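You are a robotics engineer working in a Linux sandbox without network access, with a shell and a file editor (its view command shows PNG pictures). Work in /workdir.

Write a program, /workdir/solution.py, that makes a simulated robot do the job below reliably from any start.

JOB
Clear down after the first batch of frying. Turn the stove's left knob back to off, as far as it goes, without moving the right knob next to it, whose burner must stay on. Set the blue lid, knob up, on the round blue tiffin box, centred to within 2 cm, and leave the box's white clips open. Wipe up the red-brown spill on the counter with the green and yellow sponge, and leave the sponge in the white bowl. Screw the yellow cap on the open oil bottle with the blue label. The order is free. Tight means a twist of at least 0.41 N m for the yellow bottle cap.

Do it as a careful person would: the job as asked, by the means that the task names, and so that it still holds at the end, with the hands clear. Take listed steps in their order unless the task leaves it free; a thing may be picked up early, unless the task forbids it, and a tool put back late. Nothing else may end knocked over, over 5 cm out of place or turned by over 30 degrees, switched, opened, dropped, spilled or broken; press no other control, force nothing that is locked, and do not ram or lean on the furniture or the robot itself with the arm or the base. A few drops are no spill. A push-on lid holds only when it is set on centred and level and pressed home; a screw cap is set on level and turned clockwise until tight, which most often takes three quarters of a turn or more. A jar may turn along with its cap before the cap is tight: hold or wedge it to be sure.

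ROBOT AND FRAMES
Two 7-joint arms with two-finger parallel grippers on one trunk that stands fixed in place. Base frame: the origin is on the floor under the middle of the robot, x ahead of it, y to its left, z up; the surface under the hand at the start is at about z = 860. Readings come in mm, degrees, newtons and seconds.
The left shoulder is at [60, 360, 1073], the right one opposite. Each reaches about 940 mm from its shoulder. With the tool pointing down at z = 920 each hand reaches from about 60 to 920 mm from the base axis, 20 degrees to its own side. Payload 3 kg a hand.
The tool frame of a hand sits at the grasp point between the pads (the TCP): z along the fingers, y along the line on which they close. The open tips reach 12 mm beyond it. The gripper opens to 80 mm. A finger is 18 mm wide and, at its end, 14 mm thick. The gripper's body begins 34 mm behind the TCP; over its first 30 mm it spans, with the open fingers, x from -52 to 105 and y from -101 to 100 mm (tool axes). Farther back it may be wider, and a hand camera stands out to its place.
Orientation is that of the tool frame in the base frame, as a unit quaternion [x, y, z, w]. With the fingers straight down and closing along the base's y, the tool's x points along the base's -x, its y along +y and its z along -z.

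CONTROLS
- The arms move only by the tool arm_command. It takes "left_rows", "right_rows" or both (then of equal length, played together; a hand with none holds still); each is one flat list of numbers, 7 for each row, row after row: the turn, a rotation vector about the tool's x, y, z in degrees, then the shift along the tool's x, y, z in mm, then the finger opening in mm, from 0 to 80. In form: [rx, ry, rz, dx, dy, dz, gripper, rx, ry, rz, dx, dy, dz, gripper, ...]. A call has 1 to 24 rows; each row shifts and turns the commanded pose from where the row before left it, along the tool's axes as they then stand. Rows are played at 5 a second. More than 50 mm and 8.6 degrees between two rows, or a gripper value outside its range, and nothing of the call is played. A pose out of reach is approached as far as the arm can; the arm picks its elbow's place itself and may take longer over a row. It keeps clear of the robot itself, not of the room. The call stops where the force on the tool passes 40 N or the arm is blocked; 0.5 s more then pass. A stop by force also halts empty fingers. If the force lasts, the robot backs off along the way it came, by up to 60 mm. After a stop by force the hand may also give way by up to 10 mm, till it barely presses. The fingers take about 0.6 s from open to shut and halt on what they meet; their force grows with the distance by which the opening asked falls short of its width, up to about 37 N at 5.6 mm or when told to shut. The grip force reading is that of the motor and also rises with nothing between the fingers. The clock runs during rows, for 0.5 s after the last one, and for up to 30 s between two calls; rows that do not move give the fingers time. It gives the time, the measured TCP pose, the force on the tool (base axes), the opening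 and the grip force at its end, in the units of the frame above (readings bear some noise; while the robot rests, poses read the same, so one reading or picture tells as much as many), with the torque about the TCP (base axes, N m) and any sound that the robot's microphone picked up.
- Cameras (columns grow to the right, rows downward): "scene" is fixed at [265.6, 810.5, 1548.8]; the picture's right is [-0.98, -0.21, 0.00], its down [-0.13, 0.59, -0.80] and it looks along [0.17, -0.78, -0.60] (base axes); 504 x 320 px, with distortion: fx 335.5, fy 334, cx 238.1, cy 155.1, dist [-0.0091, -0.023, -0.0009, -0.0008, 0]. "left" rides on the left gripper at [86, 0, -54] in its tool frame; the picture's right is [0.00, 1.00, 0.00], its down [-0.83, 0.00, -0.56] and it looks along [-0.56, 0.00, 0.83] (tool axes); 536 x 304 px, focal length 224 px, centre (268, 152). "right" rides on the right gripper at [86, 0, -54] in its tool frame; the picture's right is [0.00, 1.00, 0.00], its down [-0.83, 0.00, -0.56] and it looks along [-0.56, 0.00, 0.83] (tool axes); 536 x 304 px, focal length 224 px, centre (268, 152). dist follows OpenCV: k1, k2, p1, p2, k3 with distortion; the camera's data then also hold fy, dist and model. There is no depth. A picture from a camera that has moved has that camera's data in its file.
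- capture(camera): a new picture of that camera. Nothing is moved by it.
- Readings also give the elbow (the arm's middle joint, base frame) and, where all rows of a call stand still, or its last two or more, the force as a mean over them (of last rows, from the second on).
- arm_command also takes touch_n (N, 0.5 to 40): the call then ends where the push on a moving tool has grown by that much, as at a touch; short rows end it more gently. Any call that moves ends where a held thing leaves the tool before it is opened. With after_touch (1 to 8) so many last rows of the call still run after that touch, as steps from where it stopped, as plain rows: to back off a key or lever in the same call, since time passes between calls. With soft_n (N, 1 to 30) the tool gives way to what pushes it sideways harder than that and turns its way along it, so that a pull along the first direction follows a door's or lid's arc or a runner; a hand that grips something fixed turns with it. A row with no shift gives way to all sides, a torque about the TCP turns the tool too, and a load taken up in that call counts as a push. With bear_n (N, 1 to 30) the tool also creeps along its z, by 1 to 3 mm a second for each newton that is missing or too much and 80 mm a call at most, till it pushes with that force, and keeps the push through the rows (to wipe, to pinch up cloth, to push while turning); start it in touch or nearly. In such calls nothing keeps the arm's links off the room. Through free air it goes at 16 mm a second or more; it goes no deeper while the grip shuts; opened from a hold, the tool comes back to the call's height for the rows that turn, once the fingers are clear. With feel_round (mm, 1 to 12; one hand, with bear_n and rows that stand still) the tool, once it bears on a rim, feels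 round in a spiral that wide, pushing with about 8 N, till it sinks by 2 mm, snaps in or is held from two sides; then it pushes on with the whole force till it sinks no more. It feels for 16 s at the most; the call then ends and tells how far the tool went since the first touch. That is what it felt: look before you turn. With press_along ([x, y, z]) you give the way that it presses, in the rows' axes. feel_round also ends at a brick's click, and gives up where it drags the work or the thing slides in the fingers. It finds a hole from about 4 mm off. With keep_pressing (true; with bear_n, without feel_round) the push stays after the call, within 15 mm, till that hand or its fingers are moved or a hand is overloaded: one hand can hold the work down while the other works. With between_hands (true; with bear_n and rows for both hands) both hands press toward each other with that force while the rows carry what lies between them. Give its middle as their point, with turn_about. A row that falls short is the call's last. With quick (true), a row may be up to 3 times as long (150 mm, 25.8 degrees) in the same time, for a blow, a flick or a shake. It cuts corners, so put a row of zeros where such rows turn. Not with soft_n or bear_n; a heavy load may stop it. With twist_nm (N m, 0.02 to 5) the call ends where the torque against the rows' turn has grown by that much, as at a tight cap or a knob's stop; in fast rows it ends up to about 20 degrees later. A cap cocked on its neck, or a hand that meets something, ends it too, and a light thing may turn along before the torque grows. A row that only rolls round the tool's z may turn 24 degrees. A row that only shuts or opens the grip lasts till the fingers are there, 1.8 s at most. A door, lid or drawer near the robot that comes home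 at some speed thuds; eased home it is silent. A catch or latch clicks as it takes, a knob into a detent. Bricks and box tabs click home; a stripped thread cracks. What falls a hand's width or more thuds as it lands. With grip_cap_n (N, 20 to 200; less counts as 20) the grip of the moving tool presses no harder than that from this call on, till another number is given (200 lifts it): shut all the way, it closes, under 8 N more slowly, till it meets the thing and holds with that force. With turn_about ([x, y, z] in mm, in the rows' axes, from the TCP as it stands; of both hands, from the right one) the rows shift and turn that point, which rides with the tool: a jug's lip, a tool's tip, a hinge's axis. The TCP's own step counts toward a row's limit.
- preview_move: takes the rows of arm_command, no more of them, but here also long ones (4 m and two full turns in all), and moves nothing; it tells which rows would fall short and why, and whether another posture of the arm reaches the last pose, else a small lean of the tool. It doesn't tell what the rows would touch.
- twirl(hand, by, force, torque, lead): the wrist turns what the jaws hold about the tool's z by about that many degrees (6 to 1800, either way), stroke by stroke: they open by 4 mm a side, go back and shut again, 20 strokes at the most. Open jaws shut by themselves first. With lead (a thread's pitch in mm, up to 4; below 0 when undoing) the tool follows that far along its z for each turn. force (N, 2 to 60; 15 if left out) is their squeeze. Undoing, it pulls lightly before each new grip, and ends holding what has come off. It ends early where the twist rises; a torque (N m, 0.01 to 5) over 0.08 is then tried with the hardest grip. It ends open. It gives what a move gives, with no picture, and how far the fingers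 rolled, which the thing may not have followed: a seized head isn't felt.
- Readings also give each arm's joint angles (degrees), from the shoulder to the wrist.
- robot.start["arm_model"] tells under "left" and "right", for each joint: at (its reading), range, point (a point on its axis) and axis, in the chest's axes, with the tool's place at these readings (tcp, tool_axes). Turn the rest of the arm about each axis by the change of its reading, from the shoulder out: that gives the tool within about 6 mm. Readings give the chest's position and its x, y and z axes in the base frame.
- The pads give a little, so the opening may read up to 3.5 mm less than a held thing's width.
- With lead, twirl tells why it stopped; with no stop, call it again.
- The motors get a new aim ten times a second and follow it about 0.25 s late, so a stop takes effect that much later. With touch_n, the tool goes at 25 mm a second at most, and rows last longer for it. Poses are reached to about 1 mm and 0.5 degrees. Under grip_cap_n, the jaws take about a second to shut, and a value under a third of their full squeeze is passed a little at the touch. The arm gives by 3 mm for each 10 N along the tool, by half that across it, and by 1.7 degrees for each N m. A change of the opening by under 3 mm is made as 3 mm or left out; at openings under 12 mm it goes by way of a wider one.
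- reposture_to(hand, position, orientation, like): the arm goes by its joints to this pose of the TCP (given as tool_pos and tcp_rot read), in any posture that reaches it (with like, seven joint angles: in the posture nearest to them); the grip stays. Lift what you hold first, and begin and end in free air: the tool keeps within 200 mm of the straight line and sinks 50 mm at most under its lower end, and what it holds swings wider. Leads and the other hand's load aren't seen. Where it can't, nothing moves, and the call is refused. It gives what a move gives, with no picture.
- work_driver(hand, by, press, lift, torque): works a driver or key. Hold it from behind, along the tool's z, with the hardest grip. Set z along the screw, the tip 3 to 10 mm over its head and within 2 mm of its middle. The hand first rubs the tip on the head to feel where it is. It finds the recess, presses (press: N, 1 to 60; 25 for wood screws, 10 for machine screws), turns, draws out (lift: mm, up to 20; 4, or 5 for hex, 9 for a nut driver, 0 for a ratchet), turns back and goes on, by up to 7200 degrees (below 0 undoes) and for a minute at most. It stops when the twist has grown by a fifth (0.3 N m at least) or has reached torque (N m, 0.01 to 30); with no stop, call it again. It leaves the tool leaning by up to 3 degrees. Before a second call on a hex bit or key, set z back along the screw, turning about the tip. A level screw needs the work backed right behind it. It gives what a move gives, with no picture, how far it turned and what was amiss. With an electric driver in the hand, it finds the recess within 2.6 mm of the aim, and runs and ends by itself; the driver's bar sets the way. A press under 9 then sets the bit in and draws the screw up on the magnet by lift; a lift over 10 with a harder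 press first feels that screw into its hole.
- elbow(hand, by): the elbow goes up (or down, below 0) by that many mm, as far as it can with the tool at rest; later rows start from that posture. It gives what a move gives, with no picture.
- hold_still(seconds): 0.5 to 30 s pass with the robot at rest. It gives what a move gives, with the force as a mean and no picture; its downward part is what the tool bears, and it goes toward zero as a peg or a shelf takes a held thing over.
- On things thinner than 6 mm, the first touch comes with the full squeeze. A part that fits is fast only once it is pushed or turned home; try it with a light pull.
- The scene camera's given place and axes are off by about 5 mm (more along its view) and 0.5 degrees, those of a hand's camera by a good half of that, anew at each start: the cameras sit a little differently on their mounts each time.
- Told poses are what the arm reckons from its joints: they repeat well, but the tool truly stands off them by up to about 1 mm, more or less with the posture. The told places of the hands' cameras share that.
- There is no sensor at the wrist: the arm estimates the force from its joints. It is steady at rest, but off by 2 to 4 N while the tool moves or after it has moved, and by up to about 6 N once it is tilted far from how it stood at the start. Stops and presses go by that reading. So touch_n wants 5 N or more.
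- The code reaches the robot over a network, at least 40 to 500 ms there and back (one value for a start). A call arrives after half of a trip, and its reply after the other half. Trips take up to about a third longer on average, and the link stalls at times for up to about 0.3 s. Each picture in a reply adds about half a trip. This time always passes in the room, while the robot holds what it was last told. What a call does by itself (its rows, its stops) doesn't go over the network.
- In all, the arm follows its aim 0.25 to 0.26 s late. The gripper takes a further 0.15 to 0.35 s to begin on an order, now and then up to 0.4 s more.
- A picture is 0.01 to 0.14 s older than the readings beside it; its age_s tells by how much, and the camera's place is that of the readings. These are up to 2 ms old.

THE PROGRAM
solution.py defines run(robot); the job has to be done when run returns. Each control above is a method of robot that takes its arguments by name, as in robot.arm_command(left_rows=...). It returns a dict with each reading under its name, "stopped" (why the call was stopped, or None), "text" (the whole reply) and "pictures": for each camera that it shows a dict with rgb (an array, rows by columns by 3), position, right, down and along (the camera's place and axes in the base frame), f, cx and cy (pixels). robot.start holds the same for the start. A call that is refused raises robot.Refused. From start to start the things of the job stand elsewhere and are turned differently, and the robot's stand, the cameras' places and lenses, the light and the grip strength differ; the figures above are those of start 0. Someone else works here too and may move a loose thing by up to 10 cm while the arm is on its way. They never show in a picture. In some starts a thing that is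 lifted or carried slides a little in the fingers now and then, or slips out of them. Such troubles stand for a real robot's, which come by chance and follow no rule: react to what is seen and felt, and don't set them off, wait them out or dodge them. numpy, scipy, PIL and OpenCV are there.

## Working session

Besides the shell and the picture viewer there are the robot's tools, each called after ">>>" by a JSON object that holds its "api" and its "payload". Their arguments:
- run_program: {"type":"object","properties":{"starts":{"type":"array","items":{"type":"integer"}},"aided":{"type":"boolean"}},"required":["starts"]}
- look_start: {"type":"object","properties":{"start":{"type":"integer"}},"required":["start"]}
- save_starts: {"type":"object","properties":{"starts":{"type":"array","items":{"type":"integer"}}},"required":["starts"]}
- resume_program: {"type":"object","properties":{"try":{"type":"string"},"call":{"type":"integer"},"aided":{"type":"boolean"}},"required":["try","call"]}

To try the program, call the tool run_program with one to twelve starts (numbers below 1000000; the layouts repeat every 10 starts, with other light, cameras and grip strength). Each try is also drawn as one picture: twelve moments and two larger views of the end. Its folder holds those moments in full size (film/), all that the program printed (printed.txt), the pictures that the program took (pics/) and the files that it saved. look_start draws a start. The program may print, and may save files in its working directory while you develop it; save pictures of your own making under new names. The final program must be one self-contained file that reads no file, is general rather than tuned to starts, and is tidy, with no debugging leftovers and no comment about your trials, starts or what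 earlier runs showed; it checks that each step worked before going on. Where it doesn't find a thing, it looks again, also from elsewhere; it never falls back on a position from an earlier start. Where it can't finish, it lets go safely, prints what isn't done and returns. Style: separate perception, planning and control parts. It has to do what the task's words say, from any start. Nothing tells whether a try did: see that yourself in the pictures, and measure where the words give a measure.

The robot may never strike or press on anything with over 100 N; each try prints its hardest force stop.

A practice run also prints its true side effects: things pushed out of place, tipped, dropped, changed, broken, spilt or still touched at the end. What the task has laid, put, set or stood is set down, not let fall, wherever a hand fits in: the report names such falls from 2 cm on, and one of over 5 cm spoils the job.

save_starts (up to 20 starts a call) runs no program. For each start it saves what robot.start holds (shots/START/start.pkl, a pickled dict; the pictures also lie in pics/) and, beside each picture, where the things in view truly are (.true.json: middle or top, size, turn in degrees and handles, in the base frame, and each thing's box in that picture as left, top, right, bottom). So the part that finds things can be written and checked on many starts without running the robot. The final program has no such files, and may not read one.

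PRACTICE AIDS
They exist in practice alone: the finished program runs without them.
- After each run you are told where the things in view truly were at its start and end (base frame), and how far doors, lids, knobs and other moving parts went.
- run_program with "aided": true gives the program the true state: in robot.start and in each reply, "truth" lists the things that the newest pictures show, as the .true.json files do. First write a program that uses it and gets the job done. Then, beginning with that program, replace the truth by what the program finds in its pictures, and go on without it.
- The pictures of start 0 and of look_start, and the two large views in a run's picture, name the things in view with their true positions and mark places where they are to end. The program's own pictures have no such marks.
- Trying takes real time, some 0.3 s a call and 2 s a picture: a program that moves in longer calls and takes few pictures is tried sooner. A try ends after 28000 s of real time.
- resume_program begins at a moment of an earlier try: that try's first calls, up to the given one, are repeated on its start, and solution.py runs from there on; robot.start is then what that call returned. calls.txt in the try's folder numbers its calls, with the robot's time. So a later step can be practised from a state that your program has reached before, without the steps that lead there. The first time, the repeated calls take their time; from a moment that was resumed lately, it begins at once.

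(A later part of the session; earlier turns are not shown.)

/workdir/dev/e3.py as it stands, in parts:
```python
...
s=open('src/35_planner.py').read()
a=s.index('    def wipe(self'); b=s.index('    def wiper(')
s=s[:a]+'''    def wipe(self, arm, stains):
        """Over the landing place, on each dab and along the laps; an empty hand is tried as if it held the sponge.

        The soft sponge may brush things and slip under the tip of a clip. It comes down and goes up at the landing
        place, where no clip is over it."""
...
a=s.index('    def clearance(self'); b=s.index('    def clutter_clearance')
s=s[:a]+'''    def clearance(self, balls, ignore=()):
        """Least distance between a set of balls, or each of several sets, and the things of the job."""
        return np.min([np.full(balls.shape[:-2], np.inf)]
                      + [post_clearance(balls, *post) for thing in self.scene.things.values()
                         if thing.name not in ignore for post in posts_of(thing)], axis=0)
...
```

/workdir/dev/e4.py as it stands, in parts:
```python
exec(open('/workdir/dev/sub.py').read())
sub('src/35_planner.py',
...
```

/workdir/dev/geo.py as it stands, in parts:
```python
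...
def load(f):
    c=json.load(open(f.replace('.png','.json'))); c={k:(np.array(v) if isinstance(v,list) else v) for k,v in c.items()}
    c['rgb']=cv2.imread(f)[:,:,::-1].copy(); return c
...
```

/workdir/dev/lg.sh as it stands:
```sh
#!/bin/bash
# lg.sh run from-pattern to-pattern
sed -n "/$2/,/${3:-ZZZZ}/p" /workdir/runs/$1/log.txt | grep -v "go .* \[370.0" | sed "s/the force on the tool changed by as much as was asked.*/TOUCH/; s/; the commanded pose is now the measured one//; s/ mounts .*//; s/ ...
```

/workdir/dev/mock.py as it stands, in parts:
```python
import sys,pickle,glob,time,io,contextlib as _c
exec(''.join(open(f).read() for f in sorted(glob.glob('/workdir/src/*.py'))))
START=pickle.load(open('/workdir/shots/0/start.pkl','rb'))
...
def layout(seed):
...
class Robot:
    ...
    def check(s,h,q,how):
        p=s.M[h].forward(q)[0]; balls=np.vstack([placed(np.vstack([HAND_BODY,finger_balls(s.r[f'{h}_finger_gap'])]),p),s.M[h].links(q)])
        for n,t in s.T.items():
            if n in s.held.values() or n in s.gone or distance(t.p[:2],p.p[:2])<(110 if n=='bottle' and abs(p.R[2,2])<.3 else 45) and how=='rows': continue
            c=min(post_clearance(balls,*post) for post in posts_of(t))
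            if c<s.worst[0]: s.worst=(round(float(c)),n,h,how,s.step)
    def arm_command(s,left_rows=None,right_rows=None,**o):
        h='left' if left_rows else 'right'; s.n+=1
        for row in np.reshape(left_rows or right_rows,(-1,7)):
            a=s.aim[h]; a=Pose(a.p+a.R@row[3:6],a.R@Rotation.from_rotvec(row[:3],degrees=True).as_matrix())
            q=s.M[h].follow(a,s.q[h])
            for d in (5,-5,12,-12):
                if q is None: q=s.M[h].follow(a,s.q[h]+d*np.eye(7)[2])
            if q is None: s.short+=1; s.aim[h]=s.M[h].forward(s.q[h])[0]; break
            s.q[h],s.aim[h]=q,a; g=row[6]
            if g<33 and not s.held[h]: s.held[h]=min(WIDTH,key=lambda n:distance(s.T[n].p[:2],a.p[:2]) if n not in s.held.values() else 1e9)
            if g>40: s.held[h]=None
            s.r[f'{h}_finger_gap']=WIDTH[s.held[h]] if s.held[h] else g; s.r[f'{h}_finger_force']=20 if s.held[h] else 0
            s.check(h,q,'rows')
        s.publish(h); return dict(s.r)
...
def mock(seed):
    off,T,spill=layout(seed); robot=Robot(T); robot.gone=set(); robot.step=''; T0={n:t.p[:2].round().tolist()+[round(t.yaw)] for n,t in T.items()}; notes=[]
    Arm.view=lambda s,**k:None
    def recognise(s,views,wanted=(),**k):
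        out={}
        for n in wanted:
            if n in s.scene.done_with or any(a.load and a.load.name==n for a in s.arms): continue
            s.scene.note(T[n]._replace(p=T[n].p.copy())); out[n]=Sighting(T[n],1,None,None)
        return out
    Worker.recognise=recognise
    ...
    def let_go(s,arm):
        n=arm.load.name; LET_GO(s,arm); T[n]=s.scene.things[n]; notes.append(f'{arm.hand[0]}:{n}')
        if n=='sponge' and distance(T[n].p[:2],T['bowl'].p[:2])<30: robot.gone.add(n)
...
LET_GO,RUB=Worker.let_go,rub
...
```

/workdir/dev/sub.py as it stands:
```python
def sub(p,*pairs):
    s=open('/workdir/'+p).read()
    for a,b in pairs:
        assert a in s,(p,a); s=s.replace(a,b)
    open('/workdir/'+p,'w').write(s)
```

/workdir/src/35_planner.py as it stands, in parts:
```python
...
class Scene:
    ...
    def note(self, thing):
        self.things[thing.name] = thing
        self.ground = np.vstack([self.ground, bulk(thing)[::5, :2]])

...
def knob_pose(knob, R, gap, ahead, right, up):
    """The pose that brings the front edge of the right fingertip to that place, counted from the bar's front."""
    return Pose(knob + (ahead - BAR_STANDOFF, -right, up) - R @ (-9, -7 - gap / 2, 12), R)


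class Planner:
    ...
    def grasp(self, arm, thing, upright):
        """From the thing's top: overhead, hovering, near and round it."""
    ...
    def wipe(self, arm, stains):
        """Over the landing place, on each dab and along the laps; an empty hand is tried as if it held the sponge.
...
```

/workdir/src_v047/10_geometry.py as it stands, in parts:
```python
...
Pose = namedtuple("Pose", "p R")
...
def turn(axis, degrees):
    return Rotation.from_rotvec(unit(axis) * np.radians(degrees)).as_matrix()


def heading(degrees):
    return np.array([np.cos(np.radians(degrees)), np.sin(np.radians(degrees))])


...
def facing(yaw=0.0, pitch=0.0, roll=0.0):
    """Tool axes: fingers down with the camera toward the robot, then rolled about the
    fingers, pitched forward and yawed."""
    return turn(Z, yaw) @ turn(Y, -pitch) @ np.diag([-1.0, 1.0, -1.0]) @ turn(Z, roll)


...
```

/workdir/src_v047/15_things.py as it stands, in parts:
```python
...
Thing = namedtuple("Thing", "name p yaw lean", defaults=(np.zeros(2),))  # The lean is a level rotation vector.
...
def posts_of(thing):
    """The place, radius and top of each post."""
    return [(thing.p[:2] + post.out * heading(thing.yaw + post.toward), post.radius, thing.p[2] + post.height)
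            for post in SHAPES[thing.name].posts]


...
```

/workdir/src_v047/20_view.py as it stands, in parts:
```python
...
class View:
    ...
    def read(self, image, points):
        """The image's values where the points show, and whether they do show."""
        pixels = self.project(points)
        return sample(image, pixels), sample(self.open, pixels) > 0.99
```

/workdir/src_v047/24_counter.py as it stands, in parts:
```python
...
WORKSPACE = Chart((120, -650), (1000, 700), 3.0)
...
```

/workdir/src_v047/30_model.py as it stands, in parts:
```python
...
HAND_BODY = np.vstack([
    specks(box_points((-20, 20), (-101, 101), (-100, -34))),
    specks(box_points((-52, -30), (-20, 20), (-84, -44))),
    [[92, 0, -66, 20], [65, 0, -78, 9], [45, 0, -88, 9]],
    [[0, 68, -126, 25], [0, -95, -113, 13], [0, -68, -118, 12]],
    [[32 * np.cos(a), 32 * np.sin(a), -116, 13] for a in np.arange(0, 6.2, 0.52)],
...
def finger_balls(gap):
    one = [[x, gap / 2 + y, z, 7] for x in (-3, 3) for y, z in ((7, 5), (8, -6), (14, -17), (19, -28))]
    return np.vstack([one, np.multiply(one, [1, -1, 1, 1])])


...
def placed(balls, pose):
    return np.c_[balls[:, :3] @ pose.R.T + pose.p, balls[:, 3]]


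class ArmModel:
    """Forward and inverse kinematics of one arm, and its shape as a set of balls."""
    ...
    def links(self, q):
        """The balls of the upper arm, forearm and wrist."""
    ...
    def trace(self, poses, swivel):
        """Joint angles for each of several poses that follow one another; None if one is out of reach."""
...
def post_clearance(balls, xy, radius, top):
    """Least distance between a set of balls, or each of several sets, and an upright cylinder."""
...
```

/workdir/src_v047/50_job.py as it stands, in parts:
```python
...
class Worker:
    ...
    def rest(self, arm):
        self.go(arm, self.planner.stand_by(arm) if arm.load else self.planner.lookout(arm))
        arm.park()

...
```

View /workdir/dev/b.png

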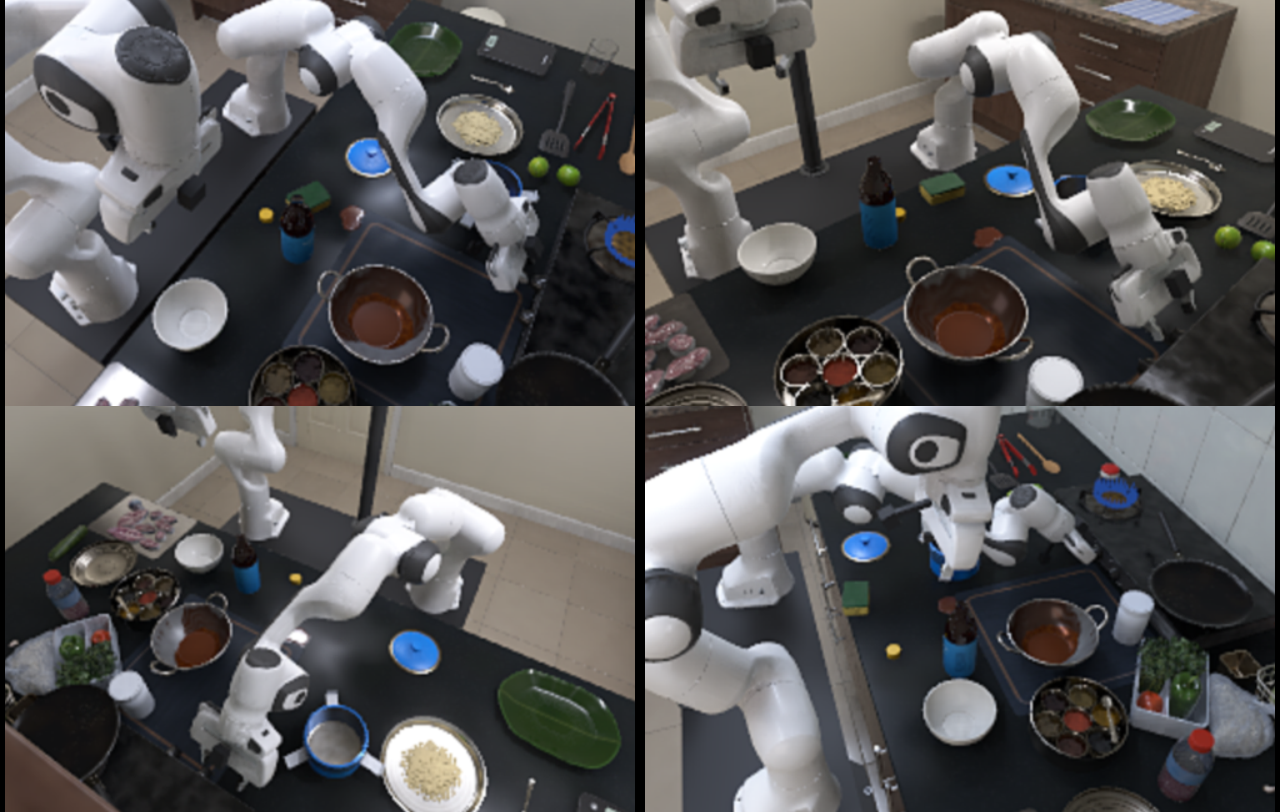

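View /workdir/dev/a.png

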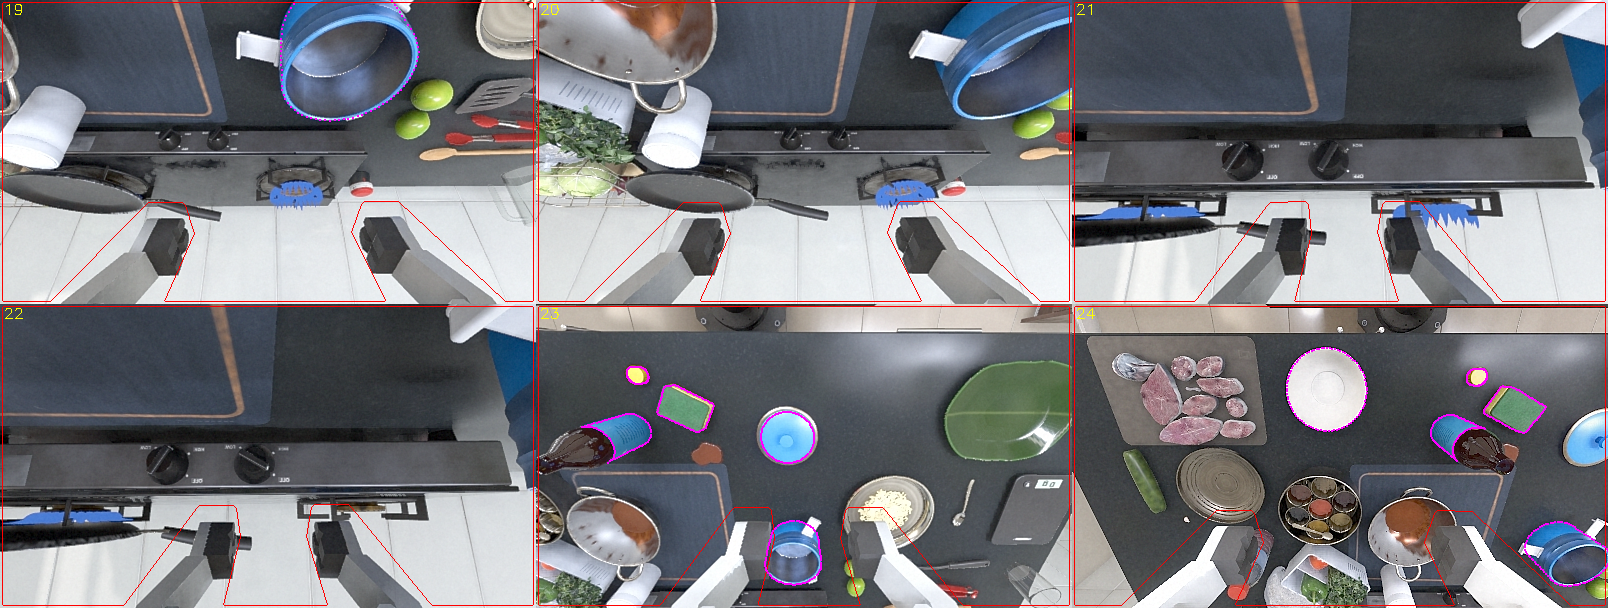

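```bash
cd /workdir; cat > dev/k3.py <<'E'
import sys; __name__='x'; exec(open('/workdir/dev/mock.py').read())
M=ArmModel(START,'left'); print(M.limits.T)
BOX=[(737,120,245),(703,115,75),(776,167,58),(764,193,202),(759,110,289),(744,113,308),(738,148,215),(748,136,140),(625,106,51),(777,166,148),(695,122,179),(652,122,90),(777,106,106),(664,106,204),(718,107,77),(697,109,65),(684,121,7),(753,101,17)]
out={}
for off in map(int,sys.argv[1:]):
  K=np.array([944,5+off,906.]); res=[]
  for yaw,pitch,roll,gap in itertools.product((-20,-10,0,10,20,30),(25,33,42,50,60),(0,180),(35,)):
    R=facing(yaw,pitch); way=[knob_pose(K,R,gap,*p) for p in ((-50,0,20),(-14,0,0),(4,-14,10),(4,16,-3))]
    way=[Pose(p.p,p.R@turn(Z,roll)) for p in way]
    H=np.vstack([placed(np.vstack([HAND_BODY,finger_balls(gap)]),p) for p in way]); HB=np.vstack([placed(HAND_BODY,p) for p in way])
    low=(HB[:,2]-HB[:,3]).min()-860; front=944-(HB[:,0]+HB[:,3])[HB[:,2]-HB[:,3]<940].max(initial=0)
    for sw in (-70,-50,-30,-15,0,20,40):
        J=M.trace(way,sw)
        if J is None: continue
        Lk=np.vstack([M.links(q) for q in J])
        c=[[min(post_clearance(B,*p) for p in posts_of(Thing('box',np.array([x,y+off,860.]),a))) for x,y,a in BOX] for B in (H,Lk)]
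        res.append((yaw,pitch,roll,sw,low,front,(Lk[:,2]-Lk[:,3]).min()-860,J[-1][3],min(q[5] for q in J),J[-1][6],np.array(c)))
  out[off]=res
  print('off',off,len(res))
  for i,b in enumerate(BOX):
    line=''
    for roll in (0,180):
        r=max((r for r in res if r[2]==roll and r[4]>5 and r[5]>5),key=lambda r:r[-1][:,i].min(),default=None)
        if r: line+=' | '+str(np.round(r[:-1]).astype(int).tolist())+' hand/links '+str(r[-1][:,i].round().astype(int))
    print(b,line)
  pickle.dump(res,open(f'dev/k3_{off}.pk','wb'))
E
export OMP_NUM_THREADS=1; python dev/k3.py 0 > dev/o1.txt & python dev/k3.py 100 > dev/o2.txt; wait; cat dev/o1.txt dev/o2.txt
```

```text
[[-164.  -99. -164.    6. -164.  -33. -209.]
 [ 164.   99.  164.  174.  164.  179.  119.]]
off 0 38
(737, 120, 245)  | [0, 50, 180, -50, 32, 58, 34, 40, 12, -153] hand/links [ -8 -21]
(703, 115, 75)  | [0, 50, 180, -50, 32, 58, 34, 40, 12, -153] hand/links [ -6 -22]
(776, 167, 58)  | [-10, 50, 180, -30, 32, 35, 42, 41, 4, -167] hand/links [-8 -8]
(764, 193, 202)  | [-10, 50, 180, -30, 32, 35, 42, 41, 4, -167] hand/links [1 2]
(759, 110, 289)  | [0, 50, 180, -30, 32, 58, 31, 42, 7, -140] hand/links [-13 -19]
(744, 113, 308)  | [0, 50, 180, -50, 32, 58, 34, 40, 12, -153] hand/links [ -9 -21]
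(738, 148, 215)  | [0, 50, 180, -30, 32, 58, 31, 42, 7, -140] hand/links [ -5 -10]
(748, 136, 140)  | [0, 50, 180, -30, 32, 58, 31, 42, 7, -140] hand/links [ -4 -13]
(625, 106, 51)  | [0, 50, 180, -50, 32, 58, 34, 40, 12, -153] hand/links [ 57 -26]
(777, 166, 148)  | [-10, 50, 180, -30, 32, 35, 42, 41, 4, -167] hand/links [-4 -8]
(695, 122, 179)  | [0, 50, 180, -50, 32, 58, 34, 40, 12, -153] hand/links [  5 -22]
(652, 122, 90)  | [0, 50, 180, -50, 32, 58, 34, 40, 12, -153] hand/links [ 16 -22]
(777, 106, 106)  | [0, 50, 180, -50, 32, 58, 34, 40, 12, -153] hand/links [-16 -16]
(664, 106, 204)  | [0, 50, 180, -50, 32, 58, 34, 40, 12, -153] hand/links [  4 -27]
(718, 107, 77)  | [0, 50, 180, -50, 32, 58, 34, 40, 12, -153] hand/links [ -6 -25]
(697, 109, 65)  | [0, 50, 180, -50, 32, 58, 34, 40, 12, -153] hand/links [  7 -27]
(684, 121, 7)  | [0, 50, 180, -50, 32, 58, 34, 40, 12, -153] hand/links [ 14 -22]
(753, 101, 17)  | [0, 50, 180, -50, 32, 58, 34, 40, 12, -153] hand/links [-14 -20]
[[-164.  -99. -164.    6. -164.  -33. -209.]
 [ 164.   99.  164.  174.  164.  179.  119.]]
off 100 275
(737, 120, 245)  | [10, 33, 0, -70, 33, 45, 108, 46, 43, 15] hand/links [ 3 45] | [-20, 33, 180, -15, 57, 14, 120, 48, 23, -195] hand/links [ 8 34]
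(703, 115, 75)  | [20, 33, 0, -70, 33, 31, 103, 41, 44, 32] hand/links [ 5 51] | [-20, 33, 180, -15, 57, 14, 120, 48, 23, -195] hand/links [19 34]
(776, 167, 58)  | [20, 33, 0, -70, 33, 31, 103, 41, 44, 32] hand/links [ 1 83] | [0, 33, 180, -70, 57, 59, 109, 48, 43, -180] hand/links [ 3 64]
(764, 193, 202)  | [30, 42, 0, -70, 13, 11, 66, 44, 38, 50] hand/links [ 27 102] | [30, 42, 180, -70, 44, 11, 66, 44, 38, -130] hand/links [ 27 102]
(759, 110, 289)  | [20, 33, 0, -70, 33, 31, 103, 41, 44, 32] hand/links [-15  54] | [10, 33, 180, -70, 57, 45, 108, 46, 43, -165] hand/links [-1 43]
(744, 113, 308)  | [20, 33, 0, -70, 33, 31, 103, 41, 44, 32] hand/links [-5 53] | [-20, 33, 180, -15, 57, 14, 120, 48, 23, -195] hand/links [ 3 34]
(738, 148, 215)  | [0, 33, 0, -70, 33, 59, 109, 48, 43, 0] hand/links [ 8 49] | [-10, 33, 180, -50, 57, 37, 120, 48, 33, -192] hand/links [17 41]
(748, 136, 140)  | [20, 33, 0, -70, 33, 31, 103, 41, 44, 32] hand/links [-1 64] | [-10, 33, 180, -50, 57, 37, 120, 48, 33, -192] hand/links [14 37]
(625, 106, 51)  | [20, 33, 0, -70, 33, 31, 103, 41, 44, 32] hand/links [49 58] | [20, 33, 180, -50, 57, 31, 102, 43, 35, -143] hand/links [74 58]
(777, 166, 148)  | [30, 42, 0, -70, 13, 11, 66, 44, 38, 50] hand/links [ 1 82] | [-20, 33, 180, -15, 57, 14, 120, 48, 23, -195] hand/links [19 40]
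(695, 122, 179)  | [20, 33, 0, -70, 33, 31, 103, 41, 44, 32] hand/links [13 54] | [-20, 33, 180, -15, 57, 14, 120, 48, 23, -195] hand/links [28 34]
(652, 122, 90)  | [20, 33, 0, -70, 33, 31, 103, 41, 44, 32] hand/links [40 58] | [20, 33, 180, -70, 57, 31, 103, 41, 44, -148] hand/links [42 58]
(777, 106, 106)  | [10, 33, 0, -70, 33, 45, 108, 46, 43, 15] hand/links [-11  45] | [-20, 33, 180, -15, 57, 14, 120, 48, 23, -195] hand/links [-6 34]
(664, 106, 204)  | [20, 33, 0, -70, 33, 31, 103, 41, 44, 32] hand/links [27 50] | [-20, 33, 180, -15, 57, 14, 120, 48, 23, -195] hand/links [30 35]
(718, 107, 77)  | [30, 42, 0, -70, 13, 11, 66, 44, 38, 50] hand/links [-5 41] | [-20, 33, 180, -15, 57, 14, 120, 48, 23, -195] hand/links [17 34]
(697, 109, 65)  | [20, 33, 0, -70, 33, 31, 103, 41, 44, 32] hand/links [ 1 49] | [-20, 33, 180, -15, 57, 14, 120, 48, 23, -195] hand/links [34 34]
(684, 121, 7)  | [10, 33, 0, -70, 33, 45, 108, 46, 43, 15] hand/links [28 44] | [-10, 33, 180, 0, 57, 37, 111, 52, 20, -169] hand/links [43 36]
(753, 101, 17)  | [10, 33, 0, -70, 33, 45, 108, 46, 43, 15] hand/links [-5 40] | [10, 33, 180, -70, 57, 45, 108, 46, 43, -165] hand/links [ 2 40]
```

```bash
cd /workdir; python - <<'E'
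exec(open('/workdir/dev/sub.py').read())
sub('dev/mock.py',("if q is None: s.short+=1;","""if q is None and not s.short and VERBOSE: print('SHORT',h,a.p.round(),s.q[h].round(),[f.name for f in traceback.extract_stack()[3:-1]])
            if q is None: s.short+=1;"""),("import sys,pickle","import traceback,os; VERBOSE=os.environ.get('V')\nimport sys,pickle"),
("if c<s.worst[0]: s.worst=(round(float(c)),n,h,how,s.step)","if c<s.worst[0]: s.worst=(round(float(c)),n,h,'>'.join(f.name for f in traceback.extract_stack()[3:-4] if f.name not in('move','play')))"),
("            if n in s.held.values() or n in s.gone","            if n in s.held.values() or n in s.gone or n==s.dropping"),
("n=arm.load.name; LET_GO(s,arm);","n=robot.dropping=arm.load.name; LET_GO(s,arm); robot.dropping=None;"),
("robot.gone=set();","robot.gone=set(); robot.dropping=None;"))
E
export OMP_NUM_THREADS=1 V=1; python dev/mock.py - 4 6 29 31 35 85 18 > dev/o1.txt & python dev/mock.py - 44 75 83 86 91 50 > dev/o2.txt; wait; cat dev/o1.txt dev/o2.txt | grep -v '^ ' | sed "s/'//g"
```

```text
SHORT right [ 300. -108.  930.] [  95.   -8.  -64.  149. -150.  -17.  113.] [fetch, put_aside, let_go, let_go, move, play, call]
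4 FAIL cal [8, 7] worst (22, bottle, right, fetch>pick>grip>stay) short 12 left 120 r:sponge 16s 
SHORT left [295.  66. 930.] [ 58. -13.   5. 169.  57.  -0. -54.] [fetch, put_aside, let_go, let_go, move, play, call]
6 FAIL cal [7, 7] worst (27, bottle, left, fetch>pick>touch) short 12 left 0 r:sponge 37s 
SHORT left [298.  82. 917.] [ 64. -10.   0. 165.  83.  -2. -79.] [fetch, put_aside, let_go, let_go, move, play, call]
29 FAIL cal [7, 8] worst (24, bottle, left, fetch>pick>grip>stay) short 12 left 0 l:sponge r:sponge 23s 
SHORT left [298.  83. 920.] [ 63. -12.   0. 167.  73.  -2. -70.] [fetch, put_aside, let_go, let_go, move, play, call]
31 FAIL cal [7, 7] worst (10, bottle, left, fetch>pick>grip>stay) short 12 left 0 l:sponge r:sponge 33s 
SHORT left [308.  66. 996.] [ 52. -30.   0. 169.  17.  17. -21.] [fetch, put_aside, go, move, play, call]
35 FAIL cal [7, 7] worst (6, bottle, left, rub2>rub>press) short 11 left 0 l:sponge r:sponge 34s 
85 ok cal [7, 8] worst (-8, bottle, right, rub2>rub>press) short 0 left 0 l:sponge r:sponge l:lid 16s
18 ok cal [7, 7] worst (-18, box, left, ) short 0 left 0 r:sponge l:sponge r:sponge l:lid 13s
SHORT left [321. 111. 931.] [ 41. -18.  12. 169.  67.  12. -82.] [fetch, put_aside, let_go, let_go, move, play, call]
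44 FAIL cal [7, 7] worst (14, bottle, left, fetch>pick>touch) short 12 left 0 r:sponge 29s 
SHORT left [ 785.  213. 1058.] [11. 51.  0. 44.  2. 94. 11.] [move, play, call]
75 FAIL cal [7, 7] worst (-8, box, left, <lambda>) short 6 left 0 l:sponge r:sponge l:lid 28s 
SHORT left [302. 105. 917.] [ 58. -14.   0. 169.  76.   5. -88.] [fetch, put_aside, let_go, let_go, move, play, call]
83 FAIL cal [7, 7] worst (28, bottle, left, fetch>pick>touch) short 12 left 0 r:sponge 45s 
SHORT left [337. 109. 931.] [ 53. -14.   0. 167.  64.   3. -70.] [fetch, put_aside, let_go, let_go, move, play, call]
86 FAIL cal [8, 7] worst (28, box, left, <lambda>) short 12 left 0 l:sponge r:sponge 34s 
91 ok cal [7, 8] worst (8, bottle, left, rub2>rub>press) short 0 left 0 l:sponge l:sponge r:sponge l:lid 12s
50 ok cal [7, 7] worst (21, bottle, right, rest>go) short 0 left 0 r:sponge l:sponge r:sponge l:cap l:lid 14s
```

```bash
cd /workdir; cat > dev/m2.py <<'E'
import sys; __name__='x'; exec(open('/workdir/dev/mock.py').read())
ims=[]
for seed in map(int,sys.argv[1:]):
    off,T,spill=layout(seed); robot=Robot(T); robot.gone=set(); robot.step=''; robot.dropping=None; w=Worker(robot); P=w.planner
    for t in T.values(): w.scene.note(t)
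    w.scene.bare_room,w.scene.clutter_room=ROOMS[off]
    for a in w.arms: w.rest(a)
    st=np.array([spill+r*heading(a)*(27,38) for a in range(0,360,12) for r in (.3,.6,.8,1)])
    m=lambda p:p and round(p.merit)
    print(seed,[(a.hand,'wipe',m(P.wipe(a,st)),'grasp',m(P.grasp(a,T['sponge'],True)),m(P.grasp(a,T['sponge'],False))) for a in w.arms])
    im=np.zeros((480,640,3),np.uint8); px=lambda p:(int((420+off-p[1])*.7),int((900-p[0])*.7))
    for xy in WORKSPACE.xy[ROOMS[off][0]==0]: cv2.circle(im,px(xy),2,(60,60,60),-1)
    for t in T.values():
        for xy,r,h in posts_of(t): cv2.circle(im,px(xy),int(r*.7),(255,255,0),1)
        cv2.putText(im,t.name,px(t.p),0,.4,(255,255,255))
    for p in st: cv2.circle(im,px(p),1,(0,80,255),-1)
    cv2.putText(im,str(seed),(5,20),0,.7,(255,255,255)); ims.append(im)
while len(ims)%2: ims.append(ims[0]*0)
cv2.imwrite('dev/a.png',np.vstack([np.hstack(ims[i:i+2]) for i in range(0,len(ims),2)]))
E
python dev/m2.py 4 33 54 60 71 85
```

```text
4 [('left', 'wipe', None, 'grasp', None, 22), ('right', 'wipe', None, 'grasp', 25, 25)]
33 [('left', 'wipe', -35, 'grasp', 27, 27), ('right', 'wipe', None, 'grasp', 24, 24)]
54 [('left', 'wipe', -15, 'grasp', None, None), ('right', 'wipe', 1, 'grasp', None, None)]
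60 [('left', 'wipe', 14, 'grasp', None, None), ('right', 'wipe', 9, 'grasp', None, None)]
71 [('left', 'wipe', 1, 'grasp', None, None), ('right', 'wipe', None, 'grasp', None, None)]
85 [('left', 'wipe', -8, 'grasp', 11, 11), ('right', 'wipe', 0, 'grasp', None, 0)]
```

View /workdir/dev/a.png

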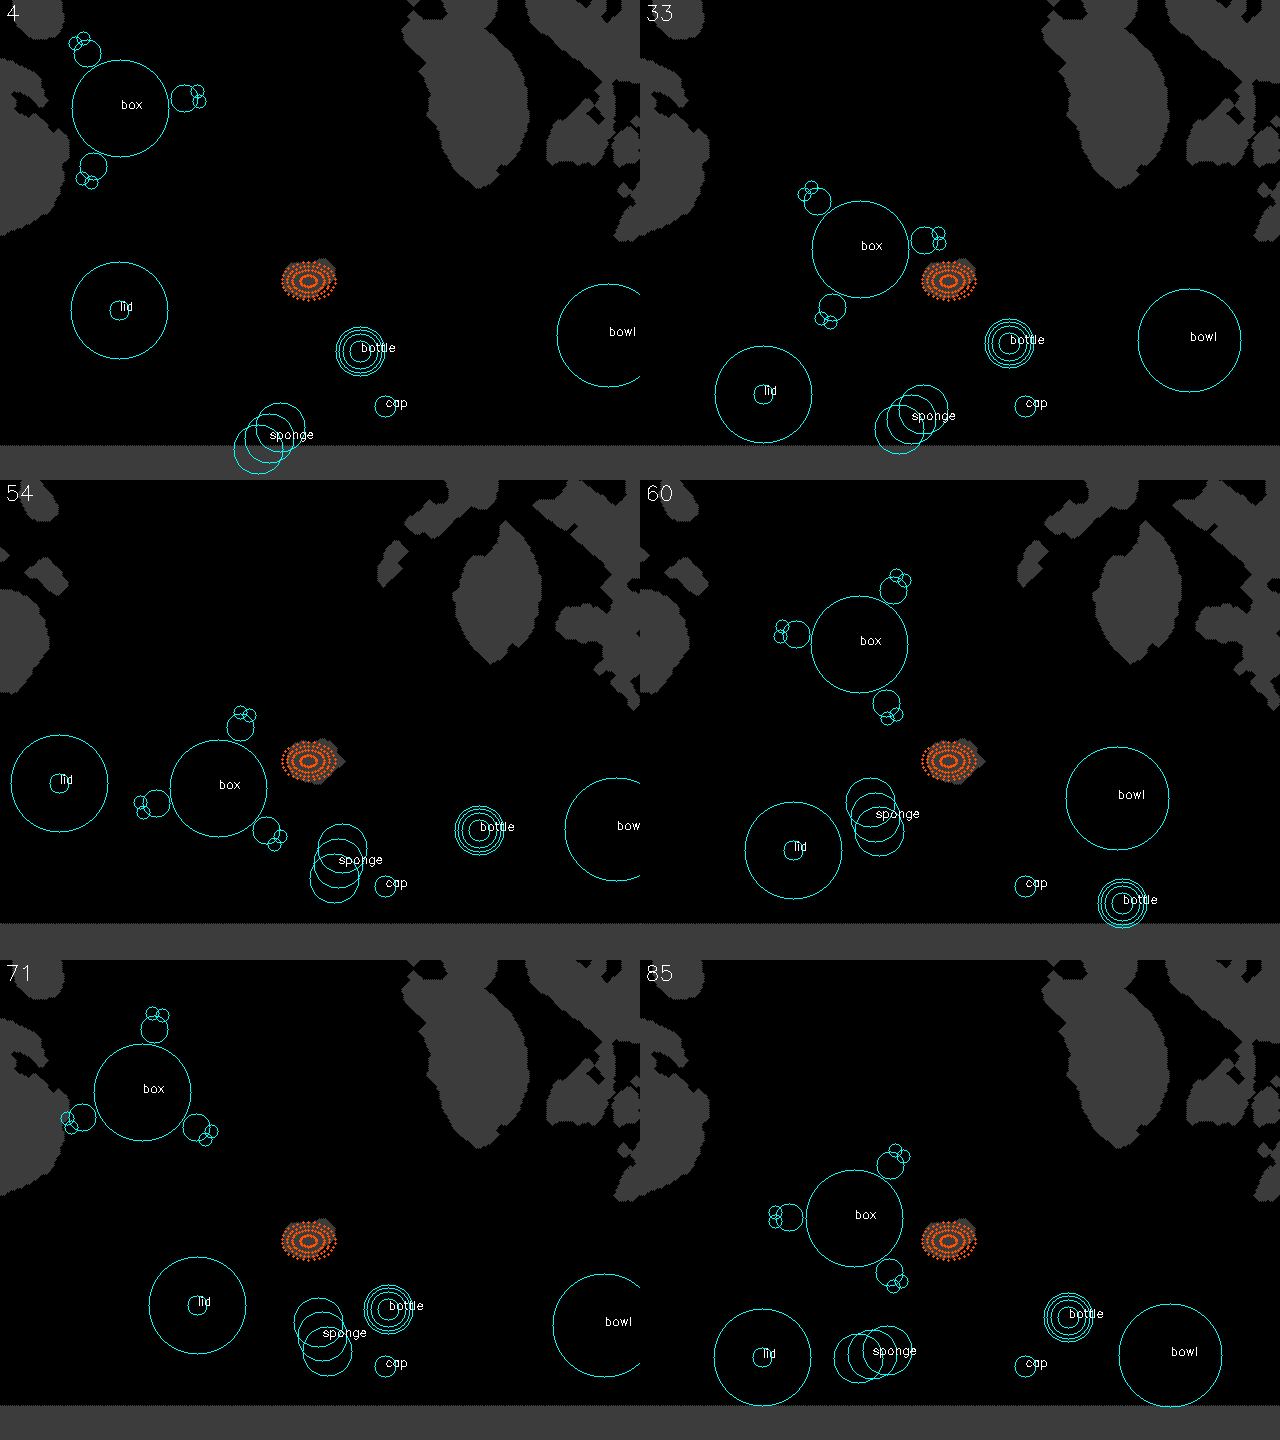

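```bash
cd /workdir; grep -h "go .*merit" runs/037_start30[1-9]/log.txt runs/037_start310/log.txt | awk '{print $4}' | sort -n | uniq -c | head -20; for s in 301 302 303 304 305 306 307 308 309 310; do echo -n "$s: "; W=200 dev/lg.sh 037_start$s "= turn the left" "= leave" | grep "go .*merit" | awk '{printf "%s%s ", substr($2,1,1), $4}'; echo; done
```

```text
      1 -22
      1 -20
      1 -7
      1 -4
      1 2
      1 3
      1 5
      1 7
      1 8
      2 10
      1 11
      2 12
      1 13
      2 14
      3 15
      1 16
      3 17
      4 18
      2 19
      8 20
301: l28 l28 l28 r12 r10 
302: l28 l28 l10 l15 l2 
303: l28 l28 l17 r27 r14 r24 
304: l28 l28 l26 l27 l-20 l-7 
305: l28 l28 l27 r26 r15 
306: l28 l28 l28 l16 l-22 
307: l28 l28 l25 r27 r11 r27 
308: l28 l28 l24 l22 l28 l28 l15 l27 
309: l28 l28 l26 l22 l3 
310: l28 l28 l28 l19 l-4 l25 
```

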